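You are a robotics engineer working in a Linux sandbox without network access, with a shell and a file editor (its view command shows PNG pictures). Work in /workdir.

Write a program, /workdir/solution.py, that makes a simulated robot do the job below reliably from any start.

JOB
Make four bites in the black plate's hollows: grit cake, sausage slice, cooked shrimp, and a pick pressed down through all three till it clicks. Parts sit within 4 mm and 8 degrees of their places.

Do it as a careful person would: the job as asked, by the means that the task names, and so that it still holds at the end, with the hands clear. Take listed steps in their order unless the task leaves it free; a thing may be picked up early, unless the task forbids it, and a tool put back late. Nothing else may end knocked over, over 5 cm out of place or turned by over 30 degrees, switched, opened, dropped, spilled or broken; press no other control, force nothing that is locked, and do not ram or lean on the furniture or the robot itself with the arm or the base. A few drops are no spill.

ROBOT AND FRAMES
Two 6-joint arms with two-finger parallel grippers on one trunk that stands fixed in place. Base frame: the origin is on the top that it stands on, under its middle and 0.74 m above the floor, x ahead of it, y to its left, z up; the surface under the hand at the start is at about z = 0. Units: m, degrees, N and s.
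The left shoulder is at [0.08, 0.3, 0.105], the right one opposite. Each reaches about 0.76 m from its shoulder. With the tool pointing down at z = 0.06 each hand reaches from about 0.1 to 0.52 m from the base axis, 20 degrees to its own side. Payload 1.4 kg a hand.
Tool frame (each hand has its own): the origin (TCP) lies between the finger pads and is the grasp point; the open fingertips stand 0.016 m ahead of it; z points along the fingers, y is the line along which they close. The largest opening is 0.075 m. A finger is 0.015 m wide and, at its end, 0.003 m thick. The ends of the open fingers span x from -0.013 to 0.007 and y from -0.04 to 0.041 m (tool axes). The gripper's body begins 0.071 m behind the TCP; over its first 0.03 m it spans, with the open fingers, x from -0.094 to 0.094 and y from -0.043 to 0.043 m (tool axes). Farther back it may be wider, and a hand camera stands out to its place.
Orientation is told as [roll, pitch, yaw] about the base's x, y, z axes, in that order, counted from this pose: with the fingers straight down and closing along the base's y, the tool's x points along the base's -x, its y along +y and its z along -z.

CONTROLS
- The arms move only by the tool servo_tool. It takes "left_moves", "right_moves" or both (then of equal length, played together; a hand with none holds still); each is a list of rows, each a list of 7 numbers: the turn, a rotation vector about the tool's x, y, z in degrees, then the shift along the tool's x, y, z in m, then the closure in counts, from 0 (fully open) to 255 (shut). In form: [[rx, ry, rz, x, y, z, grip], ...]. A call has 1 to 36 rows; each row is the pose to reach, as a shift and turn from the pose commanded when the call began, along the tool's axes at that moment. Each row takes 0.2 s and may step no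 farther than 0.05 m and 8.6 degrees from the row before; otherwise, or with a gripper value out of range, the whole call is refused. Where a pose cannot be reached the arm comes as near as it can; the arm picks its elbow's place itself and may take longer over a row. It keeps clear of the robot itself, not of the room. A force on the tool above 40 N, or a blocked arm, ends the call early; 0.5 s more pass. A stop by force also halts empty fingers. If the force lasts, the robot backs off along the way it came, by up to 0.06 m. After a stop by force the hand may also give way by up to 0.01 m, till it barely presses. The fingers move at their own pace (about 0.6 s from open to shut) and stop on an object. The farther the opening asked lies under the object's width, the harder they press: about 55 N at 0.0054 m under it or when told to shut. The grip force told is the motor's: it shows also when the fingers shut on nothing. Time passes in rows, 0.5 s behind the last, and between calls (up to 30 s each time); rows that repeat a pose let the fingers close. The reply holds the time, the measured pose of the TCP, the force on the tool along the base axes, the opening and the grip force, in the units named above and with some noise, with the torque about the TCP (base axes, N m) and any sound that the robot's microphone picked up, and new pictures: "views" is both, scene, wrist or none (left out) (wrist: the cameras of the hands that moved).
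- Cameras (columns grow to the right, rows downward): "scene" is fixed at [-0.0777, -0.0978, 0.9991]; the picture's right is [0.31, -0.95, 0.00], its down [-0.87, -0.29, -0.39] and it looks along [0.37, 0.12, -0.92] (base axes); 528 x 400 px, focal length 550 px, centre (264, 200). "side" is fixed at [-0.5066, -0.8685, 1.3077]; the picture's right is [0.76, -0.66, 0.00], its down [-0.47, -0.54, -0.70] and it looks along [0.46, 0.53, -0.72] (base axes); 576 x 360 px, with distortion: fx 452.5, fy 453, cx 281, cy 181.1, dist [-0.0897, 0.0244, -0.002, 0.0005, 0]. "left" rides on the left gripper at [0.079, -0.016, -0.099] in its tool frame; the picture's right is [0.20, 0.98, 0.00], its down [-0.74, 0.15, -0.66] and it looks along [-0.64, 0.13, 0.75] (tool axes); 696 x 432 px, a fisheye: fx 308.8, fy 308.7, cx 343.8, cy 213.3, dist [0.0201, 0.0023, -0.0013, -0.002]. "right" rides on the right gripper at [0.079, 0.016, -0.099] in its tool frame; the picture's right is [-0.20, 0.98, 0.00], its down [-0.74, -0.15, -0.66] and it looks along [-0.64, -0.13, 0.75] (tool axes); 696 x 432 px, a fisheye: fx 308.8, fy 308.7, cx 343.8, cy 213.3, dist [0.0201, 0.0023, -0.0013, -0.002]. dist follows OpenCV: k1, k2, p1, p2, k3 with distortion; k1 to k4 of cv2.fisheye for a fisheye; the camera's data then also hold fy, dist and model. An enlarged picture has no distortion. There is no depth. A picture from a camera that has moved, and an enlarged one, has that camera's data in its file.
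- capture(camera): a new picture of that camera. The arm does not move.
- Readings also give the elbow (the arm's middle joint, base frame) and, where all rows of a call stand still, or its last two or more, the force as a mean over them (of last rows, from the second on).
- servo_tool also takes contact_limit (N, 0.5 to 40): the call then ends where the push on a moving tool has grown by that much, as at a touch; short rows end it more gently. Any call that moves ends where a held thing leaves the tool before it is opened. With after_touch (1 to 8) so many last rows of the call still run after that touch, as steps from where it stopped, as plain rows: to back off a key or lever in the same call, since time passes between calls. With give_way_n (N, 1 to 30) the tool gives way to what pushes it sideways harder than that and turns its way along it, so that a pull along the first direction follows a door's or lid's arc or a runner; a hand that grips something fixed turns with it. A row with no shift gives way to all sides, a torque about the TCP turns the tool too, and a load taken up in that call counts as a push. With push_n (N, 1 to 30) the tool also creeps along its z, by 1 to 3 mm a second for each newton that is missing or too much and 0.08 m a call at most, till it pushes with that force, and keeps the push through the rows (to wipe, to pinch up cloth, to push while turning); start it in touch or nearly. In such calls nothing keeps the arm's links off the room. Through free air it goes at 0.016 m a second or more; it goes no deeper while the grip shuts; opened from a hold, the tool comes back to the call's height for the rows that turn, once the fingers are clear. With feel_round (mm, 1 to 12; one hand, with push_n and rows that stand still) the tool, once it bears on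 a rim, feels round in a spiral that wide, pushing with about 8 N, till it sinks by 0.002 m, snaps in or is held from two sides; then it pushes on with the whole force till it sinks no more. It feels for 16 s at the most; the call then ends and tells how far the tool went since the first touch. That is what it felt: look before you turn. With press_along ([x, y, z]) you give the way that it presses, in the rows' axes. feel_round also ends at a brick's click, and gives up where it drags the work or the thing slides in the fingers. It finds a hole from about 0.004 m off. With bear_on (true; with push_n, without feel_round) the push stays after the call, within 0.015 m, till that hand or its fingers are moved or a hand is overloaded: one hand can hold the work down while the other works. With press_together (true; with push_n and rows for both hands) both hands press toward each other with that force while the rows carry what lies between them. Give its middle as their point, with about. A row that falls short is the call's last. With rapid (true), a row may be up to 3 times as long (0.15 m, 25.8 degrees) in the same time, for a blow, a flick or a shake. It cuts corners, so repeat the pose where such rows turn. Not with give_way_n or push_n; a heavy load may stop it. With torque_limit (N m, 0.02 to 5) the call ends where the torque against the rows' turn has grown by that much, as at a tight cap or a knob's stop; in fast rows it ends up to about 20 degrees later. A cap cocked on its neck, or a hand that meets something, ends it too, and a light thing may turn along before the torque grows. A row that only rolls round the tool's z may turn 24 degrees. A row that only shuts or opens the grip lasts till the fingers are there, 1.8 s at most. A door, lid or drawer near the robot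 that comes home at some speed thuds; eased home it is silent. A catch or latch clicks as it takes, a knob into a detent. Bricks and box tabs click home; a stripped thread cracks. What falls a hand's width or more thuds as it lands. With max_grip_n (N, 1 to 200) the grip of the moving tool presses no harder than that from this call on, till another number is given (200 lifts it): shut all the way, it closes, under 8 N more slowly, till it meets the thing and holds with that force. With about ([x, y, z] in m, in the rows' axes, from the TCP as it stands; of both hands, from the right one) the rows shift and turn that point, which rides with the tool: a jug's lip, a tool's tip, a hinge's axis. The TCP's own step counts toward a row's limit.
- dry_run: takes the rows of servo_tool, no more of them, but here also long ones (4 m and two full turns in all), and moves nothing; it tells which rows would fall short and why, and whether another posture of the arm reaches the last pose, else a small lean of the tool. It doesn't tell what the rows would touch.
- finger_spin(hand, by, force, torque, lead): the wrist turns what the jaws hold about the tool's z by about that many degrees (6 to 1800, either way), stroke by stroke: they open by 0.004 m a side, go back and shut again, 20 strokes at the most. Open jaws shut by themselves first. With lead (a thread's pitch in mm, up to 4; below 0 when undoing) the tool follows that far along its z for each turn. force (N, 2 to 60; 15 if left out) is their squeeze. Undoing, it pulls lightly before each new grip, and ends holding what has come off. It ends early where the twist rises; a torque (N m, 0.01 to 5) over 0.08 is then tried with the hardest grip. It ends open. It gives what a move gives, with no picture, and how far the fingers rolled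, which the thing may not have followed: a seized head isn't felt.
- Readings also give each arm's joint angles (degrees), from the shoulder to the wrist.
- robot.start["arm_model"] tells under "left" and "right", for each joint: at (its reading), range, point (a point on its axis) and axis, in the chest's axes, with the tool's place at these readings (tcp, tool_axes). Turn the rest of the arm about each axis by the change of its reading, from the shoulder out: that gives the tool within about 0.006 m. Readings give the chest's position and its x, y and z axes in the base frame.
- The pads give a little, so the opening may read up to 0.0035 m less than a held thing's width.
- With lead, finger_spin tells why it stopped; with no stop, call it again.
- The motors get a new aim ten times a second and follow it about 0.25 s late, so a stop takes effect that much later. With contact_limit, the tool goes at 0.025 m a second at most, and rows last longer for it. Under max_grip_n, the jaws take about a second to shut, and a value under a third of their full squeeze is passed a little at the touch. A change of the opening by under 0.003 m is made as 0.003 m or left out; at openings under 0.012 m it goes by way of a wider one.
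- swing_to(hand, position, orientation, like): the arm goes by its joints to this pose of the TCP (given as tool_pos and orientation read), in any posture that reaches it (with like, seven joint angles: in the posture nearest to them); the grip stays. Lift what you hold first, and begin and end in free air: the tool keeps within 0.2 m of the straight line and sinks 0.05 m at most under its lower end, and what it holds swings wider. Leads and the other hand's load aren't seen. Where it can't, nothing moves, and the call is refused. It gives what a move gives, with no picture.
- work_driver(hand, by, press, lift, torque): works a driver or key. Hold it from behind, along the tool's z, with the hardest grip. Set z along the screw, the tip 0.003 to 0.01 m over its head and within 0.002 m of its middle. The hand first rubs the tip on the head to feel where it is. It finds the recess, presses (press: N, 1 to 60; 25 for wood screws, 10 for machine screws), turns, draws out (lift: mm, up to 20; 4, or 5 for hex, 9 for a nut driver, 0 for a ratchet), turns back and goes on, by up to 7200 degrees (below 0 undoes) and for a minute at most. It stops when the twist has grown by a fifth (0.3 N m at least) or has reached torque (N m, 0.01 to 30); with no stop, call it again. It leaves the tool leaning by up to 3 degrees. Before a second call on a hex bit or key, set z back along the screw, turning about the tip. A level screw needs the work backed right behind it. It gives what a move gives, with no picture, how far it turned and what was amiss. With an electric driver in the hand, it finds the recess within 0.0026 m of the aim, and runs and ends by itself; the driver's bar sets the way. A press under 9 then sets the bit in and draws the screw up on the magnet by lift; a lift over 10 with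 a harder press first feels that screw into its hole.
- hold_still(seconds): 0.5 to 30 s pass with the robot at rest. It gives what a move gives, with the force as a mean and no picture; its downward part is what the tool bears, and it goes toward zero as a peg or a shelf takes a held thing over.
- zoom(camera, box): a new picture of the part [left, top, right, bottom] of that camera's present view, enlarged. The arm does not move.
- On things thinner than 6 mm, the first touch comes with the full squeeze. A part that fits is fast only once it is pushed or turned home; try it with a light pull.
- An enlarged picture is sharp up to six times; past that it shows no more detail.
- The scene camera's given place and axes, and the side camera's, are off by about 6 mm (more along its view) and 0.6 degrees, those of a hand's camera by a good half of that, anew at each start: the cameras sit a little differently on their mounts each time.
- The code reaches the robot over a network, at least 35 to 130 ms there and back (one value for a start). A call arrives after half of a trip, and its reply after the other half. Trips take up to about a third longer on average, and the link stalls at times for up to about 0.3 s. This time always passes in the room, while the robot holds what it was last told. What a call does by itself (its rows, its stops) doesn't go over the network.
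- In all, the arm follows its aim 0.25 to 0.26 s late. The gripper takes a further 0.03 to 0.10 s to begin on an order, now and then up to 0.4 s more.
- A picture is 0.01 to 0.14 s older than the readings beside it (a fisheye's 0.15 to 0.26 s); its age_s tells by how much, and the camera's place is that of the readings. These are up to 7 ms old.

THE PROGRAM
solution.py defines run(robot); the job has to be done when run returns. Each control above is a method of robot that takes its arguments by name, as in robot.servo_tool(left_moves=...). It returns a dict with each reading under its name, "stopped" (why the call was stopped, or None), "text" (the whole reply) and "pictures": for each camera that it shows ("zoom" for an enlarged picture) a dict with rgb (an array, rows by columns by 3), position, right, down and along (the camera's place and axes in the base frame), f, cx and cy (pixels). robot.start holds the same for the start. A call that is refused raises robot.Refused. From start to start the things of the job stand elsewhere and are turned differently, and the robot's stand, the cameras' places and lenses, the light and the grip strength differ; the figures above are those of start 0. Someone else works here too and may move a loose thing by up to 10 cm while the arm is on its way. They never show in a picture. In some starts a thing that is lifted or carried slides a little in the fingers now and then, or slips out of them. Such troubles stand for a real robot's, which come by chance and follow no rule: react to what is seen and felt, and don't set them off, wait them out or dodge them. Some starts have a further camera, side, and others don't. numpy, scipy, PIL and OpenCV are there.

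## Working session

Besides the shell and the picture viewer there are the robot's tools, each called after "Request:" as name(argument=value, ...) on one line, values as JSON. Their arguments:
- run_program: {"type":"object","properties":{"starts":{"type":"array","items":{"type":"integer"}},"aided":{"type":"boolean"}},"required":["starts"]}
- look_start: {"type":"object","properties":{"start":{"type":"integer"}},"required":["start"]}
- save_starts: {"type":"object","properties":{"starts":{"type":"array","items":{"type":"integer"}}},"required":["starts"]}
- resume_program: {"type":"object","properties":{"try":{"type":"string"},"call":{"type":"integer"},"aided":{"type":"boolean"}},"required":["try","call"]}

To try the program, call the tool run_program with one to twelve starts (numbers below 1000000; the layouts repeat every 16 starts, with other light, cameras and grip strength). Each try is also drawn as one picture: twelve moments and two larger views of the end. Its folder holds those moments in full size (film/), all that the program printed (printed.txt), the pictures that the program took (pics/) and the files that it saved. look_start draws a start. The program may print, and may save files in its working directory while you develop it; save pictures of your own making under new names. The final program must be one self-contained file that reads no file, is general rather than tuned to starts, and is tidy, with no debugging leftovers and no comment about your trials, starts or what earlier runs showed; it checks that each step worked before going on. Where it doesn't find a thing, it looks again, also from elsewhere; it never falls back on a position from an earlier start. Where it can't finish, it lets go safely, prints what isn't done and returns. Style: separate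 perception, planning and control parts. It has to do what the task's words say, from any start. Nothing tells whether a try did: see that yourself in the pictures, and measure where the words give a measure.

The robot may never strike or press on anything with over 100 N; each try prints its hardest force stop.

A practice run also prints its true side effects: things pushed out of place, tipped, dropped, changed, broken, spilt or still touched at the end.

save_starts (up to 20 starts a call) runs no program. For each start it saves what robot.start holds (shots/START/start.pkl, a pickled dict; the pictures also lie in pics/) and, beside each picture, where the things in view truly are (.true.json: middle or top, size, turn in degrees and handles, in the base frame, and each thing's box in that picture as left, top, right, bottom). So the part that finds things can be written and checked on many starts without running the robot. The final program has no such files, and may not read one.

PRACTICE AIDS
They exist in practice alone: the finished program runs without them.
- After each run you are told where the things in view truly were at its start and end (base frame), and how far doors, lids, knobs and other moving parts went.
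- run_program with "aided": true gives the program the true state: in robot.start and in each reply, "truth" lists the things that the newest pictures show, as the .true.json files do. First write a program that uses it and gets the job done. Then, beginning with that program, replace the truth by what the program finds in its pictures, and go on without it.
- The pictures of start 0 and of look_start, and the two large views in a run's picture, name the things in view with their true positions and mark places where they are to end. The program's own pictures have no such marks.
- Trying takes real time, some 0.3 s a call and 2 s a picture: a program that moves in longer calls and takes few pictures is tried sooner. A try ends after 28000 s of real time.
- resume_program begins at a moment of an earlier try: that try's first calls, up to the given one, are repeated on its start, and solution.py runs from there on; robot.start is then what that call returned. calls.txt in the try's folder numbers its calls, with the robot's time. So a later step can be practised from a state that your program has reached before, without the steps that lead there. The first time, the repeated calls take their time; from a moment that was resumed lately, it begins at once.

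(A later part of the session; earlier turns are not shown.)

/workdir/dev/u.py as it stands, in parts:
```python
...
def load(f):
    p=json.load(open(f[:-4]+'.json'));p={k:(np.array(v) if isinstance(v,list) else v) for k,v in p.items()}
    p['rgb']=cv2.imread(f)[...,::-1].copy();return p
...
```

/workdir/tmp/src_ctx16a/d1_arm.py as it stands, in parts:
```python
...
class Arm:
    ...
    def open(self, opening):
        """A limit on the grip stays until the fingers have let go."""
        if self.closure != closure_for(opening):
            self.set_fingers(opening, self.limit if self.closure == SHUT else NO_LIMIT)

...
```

```bash
cd /workdir && sed -n '/^770 /,/^815 /p' runs/068_start31/trace.txt | cut -c1-200 | head -70; echo ------; grep -n "pick" runs/068_start38/trace.txt | head -0; awk '$1>=570 && $1<=611' runs/068_start38/trace.txt | cut -c1-200; echo; grep -h " press" runs/068_start*/trace.txt | cut -c1-120
```

```text
------
571 845   held pick d(tool) [2.1 -0.4 -1.4 0.5 2.4 -0.2] sup 0.90 tilt 2.3 grip 35.9 vs true [125.0 104.6 48.8] tilt 0
574 848   held pick d(tool) [0.2 0.1 0.1 -0.2 0.3 0.1] sup 0.91 tilt 0.8 grip 35.4 vs true [76.4 -3.6 56.5] tilt 0
574 848   plate d [-0.6 -0.0 -0.3 -0.0 0.0 0.0] sup 0.82
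574 848   measure shri [0.331 0.094 0.037] d [-0.1 -0.0 0.1 -0.1] sup 0.85 cand 0.00 vs true [-0.9 -0.9 0.1] tilt 0 yaw 1
580 861   settle [0.0 0.2 1.1 -0.1 -0.0 0.1] calls 6
583 867   settle [0.3 0.5 -1.1 -0.0 -0.1 0.1] calls 3
584 869   settle [0.7 0.1 -4.0 -0.3 0.2 -0.0] calls 1
586 870 NOWAY the pick did not go home
589 874   held pick d(tool) [-0.2 0.2 -0.0 -0.2 -0.1 0.1] sup 0.83 tilt 0.2 grip 35.0 vs true [78.8 -0.2 56.7] tilt 0
589 874   plate d [-0.3 0.5 -0.1 0.0 0.0 -0.1] sup 0.93
589 874   measure shri [0.331 0.094 0.037] d [-0.1 -0.2 0.1 0.5] sup 0.83 cand 0.00 vs true [-0.8 -0.9 0.1] tilt 0 yaw 0
590 876   settle [-0.5 -0.0 -0.0 -0.2 0.2 0.0] calls 1
594 884   settle [-0.2 0.3 1.1 -0.1 -0.2 0.1] calls 4
595 886   settle [-0.3 -0.1 0.3 0.0 0.1 0.0] calls 1
596 888   slide [1.6 -0.2 0.8 -0.0 -0.0 -0.2]
597 889   slide [0.2 -0.2 -2.6 -0.1 0.2 -0.2]
597 889   before press [0.2 -0.2 2.4 -0.1 0.2 -0.2]
600 893   press True [0.9 -0.5 0.2 -0.2 0.1 -0.2] calls 3
600 893 PLACED pick 2 [0.5 0.1 11.0] 
610 908   measure pick [0.332 0.093 0.011] d [0.0 -0.4 0.0 0.0] sup 0.91 cand 0.00 vs true [-79.2 0.3 0.0] tilt 0
611 908   measure pick [0.336 0.013 0.011] d [-0.3 -1.2 0.0 -0.0] sup 0.84 cand 0.00 vs true [0.3 0.4 0.0] tilt 0
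611 908 survey plate [0.330 0.133 -0.000] -87.0 card [0.542 0.094 0.000] [0, 0, 0, 0] spots 12
611 908   bites [4, 4, 4, 4] strays []

456 507   before press [0.1 -0.5 5.5 0.3 -0.1 0.1]
459 512   press True [-0.8 1.7 0.3 0.6 0.5 0.1] calls 3
698 866   before press [0.5 0.7 4.0 -0.0 -0.1 -0.2]
701 871   press True [1.2 -1.2 0.1 -0.5 0.3 -0.3] calls 3
728 908   before press [-0.4 -0.2 4.5 -0.1 0.1 -0.2]
732 914   press True [-1.8 -1.4 -0.8 -0.6 0.4 0.1] calls 4
768 970   before press [0.4 -0.5 4.4 -0.1 0.1 -0.1]
772 975   press True [-1.7 -1.0 -0.3 -0.7 0.1 0.1] calls 4
286 422   before press [0.2 -0.1 5.3 0.2 0.1 -0.0]
289 427   press True [-1.0 1.1 1.0 0.5 0.6 -0.1] calls 3
505 761   before press [0.1 -0.5 4.0 -0.1 0.3 -0.1]
508 765   press True [-1.8 -0.9 -0.2 -0.5 0.4 0.1] calls 3
533 799   before press [-0.0 0.5 4.0 0.2 -0.1 -0.0]
536 804   press True [-0.6 -0.4 -0.1 -0.3 0.3 -0.1] calls 3
566 849   before press [0.8 -1.0 5.0 -0.0 0.1 0.0]
569 854   press True [-0.0 -2.9 1.3 -0.5 0.3 -0.1] calls 3
264 384   before press [-1.8 0.4 4.5 0.1 0.3 -0.0]
268 390   press True [-0.2 -0.4 2.8 0.1 0.2 -0.1] calls 4
512 731   before press [0.1 0.3 6.8 0.1 -0.0 0.0]
515 735   press True [-3.1 -0.2 0.5 -0.5 0.3 0.3] calls 3
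541 770   before press [-0.3 0.4 5.7 -0.2 0.0 0.1]
544 774   press True [-2.5 -0.2 -0.1 -0.7 0.5 0.2] calls 3
576 821   before press [0.8 -0.7 6.5 -0.3 0.0 -0.2]
578 824   press True [-0.7 -2.5 0.6 -0.8 0.7 -0.1] calls 2
266 401   before press [-0.1 -0.4 5.7 0.1 0.1 -0.1]
269 406   press True [0.2 -2.5 0.7 -0.1 0.5 -0.2] calls 3
596 893   before press [0.9 -0.7 5.4 -0.2 0.0 -0.1]
599 898   press True [-1.0 -0.1 -0.3 -0.3 0.1 -0.0] calls 3
624 934   before press [-0.3 -0.8 5.0 -0.0 0.2 -0.1]
627 939   press True [-1.6 0.2 -0.1 -0.2 0.5 0.1] calls 3
655 980   before press [0.0 0.5 6.4 0.0 0.1 -0.0]
658 985   press True [-0.7 -1.1 0.3 -0.1 0.7 -0.2] calls 3
268 400   before press [-0.4 -0.7 7.2 -0.5 -0.0 -0.0]
272 406   press True [-2.5 1.6 -1.5 0.9 0.9 -1.0] calls 4
475 704   before press [-0.6 -0.4 5.4 0.1 0.1 0.1]
479 711   press True [-0.4 -1.4 -0.0 -0.4 0.5 -0.1] calls 4
505 747   before press [0.2 -0.4 5.6 -0.0 0.1 0.0]
508 752   press True [-1.0 -0.5 -0.1 -0.6 0.6 0.2] calls 3
535 790   before press [0.8 -0.3 5.0 -0.0 -0.0 -0.1]
538 794   press True [-2.0 0.4 0.5 -0.3 0.4 0.2] calls 3
259 400   before press [-0.4 -0.6 5.0 -0.1 0.1 -0.1]
262 404   press True [-2.3 0.1 -0.1 -0.4 0.5 0.3] calls 3
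493 717   before press [0.3 0.2 4.5 -0.2 0.1 -0.0]
496 722   press True [-1.1 -1.4 0.5 -0.2 0.7 -0.3] calls 3
523 760   before press [-0.2 0.5 5.4 0.1 0.2 0.4]
527 766   press True [-1.5 0.7 0.1 -0.4 0.4 0.4] calls 4
554 805   before press [0.3 0.6 6.6 0.3 -0.0 -0.1]
557 810   press True [-1.7 0.1 -0.4 -0.4 0.8 0.2] calls 3
443 575   before press [0.2 0.4 6.9 -0.5 0.1 0.2]
447 582   press True [-2.2 1.2 0.3 0.8 1.0 -0.5] calls 4
752 1047   before press [0.6 -0.1 6.0 -0.0 0.2 0.0]
755 1052   press True [-1.9 -1.1 -0.3 -0.6 0.5 0.3] calls 3
796 1115   before press [0.8 0.2 5.6 -0.3 0.1 -0.2]
799 1119   press True [1.6 -1.9 -0.3 -0.6 0.0 -0.1] calls 3
828 1164   before press [-0.7 0.3 6.4 0.1 0.2 0.1]
832 1170   press True [1.1 -1.5 -0.3 -0.4 0.3 -0.1] calls 4
253 373   before press [0.1 -0.2 5.5 -0.0 -0.0 -0.1]
256 378   press True [-1.7 -0.5 0.0 -0.5 0.1 0.1] calls 3
438 628   before press [-0.7 0.5 5.6 0.0 0.1 -0.1]
441 633   press True [-0.3 -1.2 -0.1 -0.3 0.4 -0.3] calls 3
466 668   before press [0.1 -1.0 4.8 -0.2 -0.1 0.2]
469 673   press True [-1.4 -1.0 0.4 -0.5 0.7 0.1] calls 3
500 720   before press [-0.3 -0.5 3.5 0.1 0.1 0.0]
504 726   press True [-1.3 0.3 0.5 -0.2 0.4 0.1] calls 4
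328 431   before press [0.0 1.2 4.8 0.1 0.2 0.2]
332 436   press True [-1.0 -0.2 0.3 0.1 0.7 -0.1] calls 4
530 705   before press [-0.0 -0.1 7.6 0.2 -0.1 -0.0]
534 711   press True [-2.4 0.7 0.9 0.2 1.0 0.3] calls 4
565 760   before press [0.5 -0.8 5.2 -0.1 0.0 -0.3]
569 766   press True [-0.3 -0.1 1.7 -0.1 0.0 -0.0] calls 4
596 804   before press [-0.8 0.4 6.2 0.4 0.1 0.2]
599 808   press True [0.1 -1.4 1.7 -0.1 0.1 -0.0] calls 3
369 498   before press [-0.1 -0.5 5.3 -0.1 -0.0 0.2]
373 504   press True [-2.3 0.2 0.5 -0.4 0.3 0.4] calls 4
579 786   before press [0.3 -0.8 5.8 0.1 -0.0 0.0]
583 792   press True [-0.9 0.4 0.2 -0.3 0.6 0.2] calls 4
608 827   before press [-0.7 0.1 5.1 0.1 0.0 0.1]
611 831   press True [-2.0 0.1 0.4 -0.1 0.8 -0.2] calls 3
639 872   before press [0.0 -0.2 4.4 -0.1 0.0 0.0]
642 877   press True [-0.9 -0.5 0.5 -0.3 0.2 0.1] calls 3
288 402   before press [0.1 -0.1 5.4 0.2 -0.2 -0.2]
292 408   press True [-1.2 1.1 1.0 0.4 0.5 -0.0] calls 4
511 746   before press [-0.4 0.2 5.1 -0.0 0.4 0.0]
514 750   press True [-2.8 -1.5 -0.7 -0.7 0.7 0.2] calls 3
539 785   before press [-0.6 0.1 4.7 -0.1 0.0 0.2]
543 791   press True [-0.2 -2.0 -0.1 -0.5 0.3 -0.2] calls 4
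571 830   before press [-0.4 -0.6 4.8 -0.2 0.1 -0.3]
574 835   press True [1.4 -2.2 0.6 -0.3 0.4 -0.4] calls 3
265 380   before press [0.6 -0.8 6.3 0.0 0.2 -0.4]
269 386   press True [-1.2 1.4 0.3 0.3 0.6 0.2] calls 4
519 769   before press [1.5 0.8 3.7 0.2 0.4 0.3]
523 776   press True [-0.1 -0.4 1.0 0.2 0.3 -0.1] calls 4
551 819   before press [-0.3 -0.4 3.6 -0.1 0.1 -0.0]
555 825   press True [-1.6 0.4 -0.0 -0.5 0.3 0.3] calls 4
597 889   before press [0.2 -0.2 2.4 -0.1 0.2 -0.2]
600 893   press True [0.9 -0.5 0.2 -0.2 0.1 -0.2] calls 3
```

```bash
cd /workdir && awk '$1>=360 && $1<=440' runs/068_start27/trace.txt | cut -c1-200 | grep -v "aim-read" | head -70; echo ----; awk '$1>=326 && $1<=345' runs/068_start15/trace.txt | cut -c1-200
```

```text
364 537   plate d [0.4 0.5 0.0 0.0 0.0 0.0] sup 0.86
364 537   measure saus [0.303 -0.100 0.027] d [-0.9 -1.2 -0.0 -0.0] sup 0.81 cand 0.00 vs true [-0.5 -0.9 -0.0] tilt 0
364 537 PLACED sausage slice 1 [1.5 -0.6 27.0] 
364 537 MOVE sausage slice right [0.136 -0.398 -0.000] -> 3 cost 1.3 lean 20
368 546   measure saus [0.136 -0.397 -0.001] d [-0.7 0.8 -0.9 0.0] sup 0.84 cand 0.89 vs true [1.1 -0.5 -0.9] tilt 0
368 546 LEFT LOOSE sausage slice 3 [145.9 -161.0 -0.9] 
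369 546   BARRED right 2 of 3 [-60 -1 124 77 5 -13] 0.056
369 546 NOWAY the right arm would meet the robot's body
369 546 MOVE sausage slice right [0.136 -0.397 -0.001] -> 3 cost 2.4 lean -7
372 552   measure saus [0.137 -0.397 -0.001] d [1.6 -0.1 0.1 0.0] sup 0.90 cand 0.89 vs true [1.1 1.1 -0.8] tilt 0
372 552 LEFT LOOSE sausage slice 3 [146.0 -159.4 -0.8] 
373 552   BARRED right 0 of 3 [-37 -33 137 71 4 39] 0.056
373 552 NOWAY the right arm would meet the robot's body
373 552 MOVE sausage slice right [0.137 -0.397 -0.001] -> 3 cost 2.6 lean 10
376 558   measure saus [0.136 -0.397 -0.001] d [-1.3 0.3 0.2 0.0] sup 0.85 cand 0.89 vs true [0.9 -0.2 -0.6] tilt 0
376 558 LEFT LOOSE sausage slice 3 [145.7 -160.7 -0.6] 
377 558   BARRED right 0 of 3 [-56 -12 129 74 3 -17] 0.056
377 558 NOWAY the right arm would meet the robot's body
377 558 MOVE sausage slice right [0.136 -0.397 -0.001] -> 3 cost 3.8 lean 20
380 565   measure saus [0.135 -0.397 -0.001] d [-0.6 -0.2 -0.3 0.0] sup 0.88 cand 0.89 vs true [1.1 -0.8 -0.9] tilt 0
380 565 LEFT LOOSE sausage slice 3 [146.0 -161.3 -0.9] 
381 565   BARRED right 0 of 3 [-7 -11 133 75 -12 41] 0.056
381 565 NOWAY the right arm would meet the robot's body
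381 565 MOVE sausage slice right [0.135 -0.397 -0.001] -> 3 cost 4.2 lean 0
384 569   measure saus [0.137 -0.397 -0.001] d [1.9 -0.2 0.1 -0.0] sup 0.87 cand 0.89 vs true [1.3 1.1 -0.8] tilt 0
384 569 LEFT LOOSE sausage slice 3 [146.2 -159.4 -0.8] 
385 569   BARRED right 0 of 3 [-31 -25 135 72 0 37] 0.056
385 569 NOWAY the right arm would meet the robot's body
385 569 MOVE sausage slice right [0.137 -0.397 -0.001] -> 3 cost 4.5 lean 28
388 575   measure saus [0.136 -0.396 -0.001] d [-1.3 0.6 -0.4 0.0] sup 0.86 cand 0.89 vs true [0.7 -0.2 -1.2] tilt 0
388 575 LEFT LOOSE sausage slice 3 [145.6 -160.6 -0.9] 
389 575   BARRED right 1 of 3 [-68 7 121 80 8 -14] 0.056
389 575 NOWAY the right arm would meet the robot's body
389 575 MOVE sausage slice right [0.136 -0.397 -0.001] -> 3 cost 5.8 lean 28
392 583   measure saus [0.136 -0.397 -0.001] d [-0.4 -0.3 -0.1 0.0] sup 0.89 cand 0.89 vs true [1.0 -0.6 -1.1] tilt 0
392 583 LEFT LOOSE sausage slice 3 [145.8 -161.1 -0.9] 
393 583   BARRED right 0 of 3 [3 -6 134 76 -17 40] 0.056
393 583 NOWAY the right arm would meet the robot's body
393 583 MOVE sausage slice right [0.136 -0.397 -0.001] -> 3 cost 6.8 lean 28
396 591   measure saus [0.136 -0.396 -0.001] d [0.3 0.4 0.0 0.0] sup 0.84 cand 0.89 vs true [0.6 -0.3 -0.9] tilt 0
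396 591 LEFT LOOSE sausage slice 3 [145.5 -160.7 -0.9] 
399 596   settle [-0.9 -0.8 0.1 -0.1 -0.0 -0.0] calls 2
400 598   settle [0.1 0.8 0.0 -0.0 -0.4 -0.1] calls 1
402 601   shut 0.0433 0.1 N asked 0.0433 
404 603   shut 0.0406 2.1 N asked 0.0409 
407 605   held saus d(tool) [0.8 0.3 -1.0 0.0 -0.0 0.0] sup 0.55 tilt 0.5 grip 2.0 vs true [1.1 -0.2 0.3] tilt 1
410 611   held saus d(tool) [1.0 0.3 -1.1 0.0 -0.0 0.0] sup 0.72 tilt 0.2 grip 1.4 vs true [1.1 0.1 2.0] tilt 0
410 611   plate d [-0.7 -1.6 -0.8 0.0 -0.0 -0.1] sup 0.90
410 611   measure grit [0.300 -0.256 0.006] d [-0.3 -0.0 0.1 0.0] sup 0.89 cand 0.00 vs true [-0.1 0.0 0.1] tilt 0
414 620   settle [-0.2 0.6 0.6 0.2 -0.1 0.2] calls 4
418 629   settle [0.4 0.2 -0.3 0.0 0.0 -0.2] calls 4
423 634   plate d [-0.2 0.2 -0.4 0.0 0.0 0.1] sup 0.91
423 634   measure saus [0.299 -0.258 0.026] d [-0.2 -2.3 0.0 0.0] sup 0.86 cand 0.00 vs true [-0.8 0.3 0.0] tilt 0
423 634 LEFT LOOSE sausage slice 3 [2.2 0.4 27.0] 
423 634 MOVE sausage slice right [0.299 -0.258 0.026] -> 3 cost 0.6 lean -7
427 639   plate d [0.5 -0.3 1.4 -0.0 0.0 -0.2] sup 0.89
427 639   measure saus [0.300 -0.258 0.027] d [0.3 0.2 -0.1 -0.0] sup 0.91 cand 0.00 vs true [-1.1 0.7 -0.1] tilt 0
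427 639 PLACED sausage slice 3 [1.9 0.8 27.0] 
427 639 MOVE shrimp right [0.465 -0.040 0.004] -> 2 cost 0.9 lean -15
431 645   measure shri [0.468 -0.040 0.004] d [2.6 -0.5 -0.5 0.3] sup 0.79 cand 0.86 vs true [-2.1 0.1 -0.6] tilt 0 yaw 0
431 645 LEFT LOOSE shrimp 2 [-142.0 163.4 3.4] -26.9
434 650   settle [-2.0 0.7 -1.6 0.1 0.2 -0.1] calls 2
437 656   settle [0.2 0.7 -0.4 0.1 -0.0 -0.0] calls 3
439 659   shut 0.0425 0.1 N asked 0.0421 
----
329 344   plate d [0.0 -0.4 -0.1 0.0 -0.0 -0.1] sup 0.92
329 344   measure grit [0.203 0.204 0.007] d [0.3 0.5 0.1 0.0] sup 0.91 cand 0.00 vs true [0.2 0.1 0.1] tilt 0
329 344 PLACED grit cake 0 [-0.4 0.4 7.0] 
329 344 MOVE sausage slice left [-0.020 0.325 -0.000] -> 0 cost 1.9 lean 20
333 353   measure saus [-0.020 0.325 -0.001] d [0.6 0.1 -0.4 0.0] sup 0.82 cand 0.92 vs true [-1.1 1.8 -0.7] tilt 0
333 353 LEFT LOOSE sausage slice 0 [-148.3 -205.8 -0.7] 
334 353   BARRED left 2 of 3 [-165 -12 132 78 -11 26] 0.056
334 353 NOWAY the left arm would meet the robot's body
334 353 MOVE sausage slice left [-0.020 0.325 -0.001] -> 0 cost 3.7 lean 28
337 357   measure saus [-0.020 0.325 -0.001] d [-0.2 -0.1 -0.3 0.0] sup 0.84 cand 0.92 vs true [-1.0 1.5 -1.0] tilt 0
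337 357 LEFT LOOSE sausage slice 0 [-148.2 -206.0 -1.0] 
339 359 SETBACK the left arm stopped: out of reach
340 359   take aim [0.1 -0.1 0.0 0.0 -0.0 -0.0]
341 359   BARRED left 0 of 4 [-156 -6 126 86 -14 25] 0.056
```

```bash
cd /workdir && ls dev tmp/*.py | tr '\n' ' ' | cut -c1-2500; echo; grep -c "left the fingers" runs/0[3-6]*/trace.txt | grep -v ":0" | tr '\n' ' '; echo; cat src/a2_things.py; python - <<'E'
import pickle
L=pickle.load(open('runs/068_start26/log.pkl','rb'))
print(L[-1]['truth'][:3])
E
```

```text
tmp/cal1.py tmp/cal2.py tmp/cal3.py tmp/cal4.py tmp/cal5.py tmp/card.py tmp/contact.py tmp/d2_job_old.py tmp/dr.py tmp/dry.py tmp/dry2.py tmp/e.py tmp/e1.py tmp/edit1.py tmp/edit2.py tmp/edit3.py tmp/exp_keep.py tmp/exp_near.py tmp/exp_press.py tmp/exp_press2.py tmp/fall1.py tmp/fing.py tmp/fing2.py tmp/fing3.py tmp/fing4.py tmp/fit1.py tmp/fit2.py tmp/grid.py tmp/grips.py tmp/grips2.py tmp/grips3.py tmp/gripx.py tmp/held1.py tmp/held2.py tmp/jac.py tmp/keep1.py tmp/keep2.py tmp/keep3.py tmp/keep4.py tmp/keep5.py tmp/mont.py tmp/mounts.py tmp/near.py tmp/near10.py tmp/near11.py tmp/near12.py tmp/near2.py tmp/near3.py tmp/near4.py tmp/near5.py tmp/near6.py tmp/near7.py tmp/near8.py tmp/near9.py tmp/ov.py tmp/pk1.py tmp/pk2.py tmp/pk3.py tmp/plan.py tmp/plan2.py tmp/plan3.py tmp/plan4.py tmp/plan5.py tmp/plan6.py tmp/plan7.py tmp/plan8.py tmp/plan9.py tmp/pz.py tmp/recal.py tmp/rel1.py tmp/route1.py tmp/run.py tmp/sh1.py tmp/sh2.py tmp/slide_exp.py tmp/slides.py tmp/sol_posmode.py tmp/sq.py tmp/squash.py tmp/st.py tmp/t.py tmp/t2.py tmp/tail.py tmp/takes.py tmp/views.py  dev: build.sh ed.py exp2.py exp3.py exp_head.py kin.py lib.py log.py peek.py show.py trace.py u.py 

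runs/042_start0/trace.txt:1 runs/042_start1/trace.txt:5 runs/042_start10/trace.txt:3 runs/042_start12/trace.txt:3 runs/042_start13/trace.txt:2 runs/042_start15/trace.txt:1 runs/042_start3/trace.txt:2 runs/042_start5/trace.txt:6 runs/056_start20/trace.txt:1 runs/056_start32/trace.txt:1 runs/060_start20/trace.txt:1 runs/060_start22/trace.txt:1 runs/060_start36/trace.txt:2 runs/064_start36/trace.txt:1 


@dataclass(frozen=True)
class Kind:
    name: str
    radius: float
    height: float
    seat: float  # the height of its underside in a finished bite
    width: float  # the opening at which the fingers touch it
    force: float  # with which the fingers shut on it, in N; 0 where shutting may dent it
    clearance: float  # of the fingertips over its underside
    lift: float  # how far it goes straight up and down
    lean: float  # of the hand, where there is a choice


CAKE = Kind("grit cake", 0.026, 0.020, 0.007, 0.0495, 2.5, 0.008, 0.045, 5 * DEG)
SAUSAGE = Kind("sausage slice", 0.021, 0.010, 0.027, 0.042, 0, 0.0025, 0.045, 5 * DEG)
SHRIMP = Kind("shrimp", 0.022, 0.015, 0.037, 0.0408, 0, 0.002, 0.045, 5 * DEG)
PICK = Kind("pick", 0.007, 0.078, 0.011, 0.013, 40, 0.059, 0.056, 15 * DEG)
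KINDS = (CAKE, SAUSAGE, SHRIMP, PICK)

# The recipe card's steps: which part goes into which hollows, counted from the left.
STEPS = [(CAKE, (0, 1, 2, 3)), *[(kind, hollows) for hollows in ((0,), (1, 2, 3)) for kind in KINDS[1:]]]
SHRIMP_MIDDLE, SHRIMP_WIDTH = np.array([0.0008, 0.0019, 0]), 0.041  # between fingers that just touch it
SHRIMP_TURN = 119 * DEG  # of its open side from the plate's x, as the card draws it

PLATE_SIZE = np.array([0.324, 0.092, 0.012])
PLATE_CORNER = 0.0203
HOLLOWS = np.array([[x, 0, 0] for x in (-0.117, -0.039, 0.039, 0.117)])  # the plate's x points to the robot's right
HOLLOW_RADIUS = 0.0295
HOLE_RADIUS = 0.0033
TRAY_FLOOR, HOLDER_FLOOR = 0.004, 0.005
STANDS = {SHRIMP: (0.05, 0.0), PICK: (0.032, 0.03)}  # radius and height of the piece of tray or holder under one part
PICK_HEAD = 0.069  # its middle, from the tip
CARD_WIDTH, CARD_LENGTH, CARD_LEAN = 0.42, 0.297, 32 * DEG
WALL_BEHIND_CARD = 0.19

FULL_OPENING = 0.075
FINGERS_DOWN = np.diag([-1.0, 1.0, -1.0])
PAD_POINT = np.array([-0.001, 0, 0.012])  # in tool axes; it meets a held part's axis


@dataclass(eq=False)
class Part:
    kind: Kind
    pose: np.ndarray
    score: float = 0.0
[{'name': 'long stoneware plate', 'centre': [0.312, 0.102, 0.006], 'size': [0.324, 0.092, 0.012], 'yaw': -91.0, 'tilt': 0, 'foot_top_z': [0.0, 0.012]}, {'name': 'grit cake', 'centre': [0.309, -0.017, 0.017], 'size': [0.052, 0.052, 0.02], 'yaw': 166.0, 'tilt': 0, 'foot_top_z': [0.007, 0.027]}, {'name': 'sausage slice', 'centre': [0.31, 0.061, 0.032], 'size': [0.042, 0.04, 0.01], 'yaw': 128.0, 'tilt': 0, 'foot_top_z': [0.027, 0.037]}]
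```

```bash
cd /workdir && cat > tmp/ends.py <<'E'
import glob,pickle,sys,re,numpy as np
for d in sorted(glob.glob('/workdir/runs/%s_*'%sys.argv[1])):
    try: L=pickle.load(open(d+'/log.pkl','rb'))
    except Exception: print(d,'no log');continue
    T=[l for l in L if l.get('truth')][-1]['truth']
    p=[t for t in T if 'plate' in t['name']][0];y=np.radians(p['yaw']%180-180);R=np.array([[np.cos(y),np.sin(y)],[-np.sin(y),np.cos(y)]])
    out={}
    loc=lambda t:R@(np.array(t['centre'][:2])-p['centre'][:2])
    cakes=[loc(t) for t in T if 'cake' in t['name']]
    for t in T:
        if t is p: continue
        l=loc(t);e=min(np.hypot(l[0]-x,l[1]) for x in (-.117,-.039,.039,.117))
        k=t['name'].split()[-1][:4];out.setdefault(k,[]).append(e*1e3)
        if k=='shri': out.setdefault('yaw',[]).append(abs((t['yaw']-np.degrees(y)-119+180)%360-180))
        out.setdefault('tilt',[]).append(t.get('tilt') or 0)
    tr=open(d+'/trace.txt').read()
    print(d[-12:],{k:round(max(v),1) for k,v in out.items()},'moves',tr.count('MOVE'),'setb',tr.count('SETBACK'),'noway',tr.count('NOWAY'))
E
python tmp/ends.py 068 | sed 's/np.float64//g'; python tmp/ends.py 064| sed 's/np.float64//g'
```

```text
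/068_start15 {'cake': (2.2), 'tilt': 0, 'slic': (2.2), 'shri': (3.2), 'yaw': (1.0), 'pick': (2.2)} moves 19 setb 1 noway 1
/068_start21 {'cake': (2.5), 'tilt': 0, 'slic': (3.0), 'shri': (2.5), 'yaw': (1.0), 'pick': (2.5)} moves 16 setb 0 noway 0
/068_start26 {'cake': (3.0), 'tilt': 0, 'slic': (3.0), 'shri': (3.0), 'yaw': (2.0), 'pick': (2.2)} moves 17 setb 0 noway 0
/068_start27 {'cake': (3.0), 'tilt': 0, 'slic': (3.2), 'shri': (2.4), 'yaw': (1.0), 'pick': (2.4)} moves 27 setb 1 noway 8
/068_start28 {'cake': (3.4), 'tilt': 0, 'slic': (3.0), 'shri': (3.0), 'yaw': (3.0), 'pick': (2.7)} moves 16 setb 0 noway 0
/068_start29 {'cake': (2.5), 'tilt': 0, 'slic': (2.9), 'shri': (2.7), 'yaw': (2.0), 'pick': (2.5)} moves 17 setb 0 noway 0
/068_start31 {'cake': (2.5), 'tilt': 0, 'slic': (3.2), 'shri': (2.7), 'yaw': (2.0), 'pick': (2.4)} moves 21 setb 2 noway 2
/068_start33 {'cake': (2.6), 'tilt': 0, 'slic': (2.8), 'shri': (2.8), 'yaw': (1.0), 'pick': (2.6)} moves 16 setb 0 noway 0
/068_start34 {'cake': (3.2), 'tilt': 0, 'slic': (3.5), 'shri': (4.1), 'yaw': (1.0), 'pick': (3.2)} moves 16 setb 0 noway 0
/068_start36 {'cake': (3.1), 'tilt': 0, 'slic': (3.0), 'shri': (4.0), 'yaw': (1.0), 'pick': (3.1)} moves 19 setb 1 noway 0
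/068_start37 {'cake': (2.5), 'tilt': 0, 'slic': (2.5), 'shri': (3.8), 'yaw': (1.0), 'pick': (2.5)} moves 17 setb 1 noway 0
/068_start38 {'cake': (2.3), 'tilt': 0, 'slic': (2.4), 'shri': (3.4), 'yaw': (1.0), 'pick': (2.3)} moves 17 setb 0 noway 1
/064_start10 {'cake': (2.4), 'tilt': 0, 'slic': (2.4), 'shri': (3.1), 'yaw': (3.0), 'pick': (2.4)} moves 18 setb 0 noway 2
/064_start11 {'cake': (3.0), 'tilt': 0, 'slic': (3.1), 'shri': (3.6), 'yaw': (1.0), 'pick': (3.0)} moves 16 setb 0 noway 0
/064_start15 {'cake': (1.5), 'tilt': 3, 'slic': (216.6), 'shri': (168.7), 'yaw': (160.0), 'pick': (228.7)} moves 10 setb 8 noway 0
/064_start26 {'cake': (2.3), 'tilt': 0, 'slic': (2.2), 'shri': (3.1), 'yaw': (0.0), 'pick': (2.3)} moves 27 setb 1 noway 5
/064_start27 {'cake': (3.1), 'tilt': 0, 'slic': (3.1), 'shri': (2.4), 'yaw': (2.0), 'pick': (3.1)} moves 26 setb 1 noway 7
/064_start31 {'cake': (2.4), 'tilt': 0, 'slic': (2.2), 'shri': (3.3), 'yaw': (1.0), 'pick': (2.4)} moves 19 setb 1 noway 1
/064_start36 {'cake': (2.1), 'tilt': 0, 'slic': (2.2), 'shri': (3.4), 'yaw': (3.0), 'pick': (2.1)} moves 21 setb 5 noway 0
/064_start43 {'cake': (3.1), 'tilt': 0, 'slic': (3.0), 'shri': (4.0), 'yaw': (4.0), 'pick': (3.1)} moves 18 setb 1 noway 0
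/064_start48 {'cake': (2.3), 'tilt': 0, 'slic': (2.1), 'shri': (3.0), 'yaw': (0.0), 'pick': (2.3)} moves 17 setb 0 noway 0
/064_start51 {'cake': (2.3), 'tilt': 0, 'slic': (2.3), 'shri': (2.9), 'yaw': (1.0), 'pick': (1.8)} moves 17 setb 0 noway 0
/064_start52 {'cake': (3.1), 'tilt': 0, 'slic': (3.0), 'shri': (2.2), 'yaw': (2.0), 'pick': (3.1)} moves 17 setb 0 noway 0
/064_start62 {'cake': (3.2), 'tilt': 0, 'slic': (3.2), 'shri': (3.2), 'yaw': (1.0), 'pick': (3.2)} moves 16 setb 0 noway 0
```

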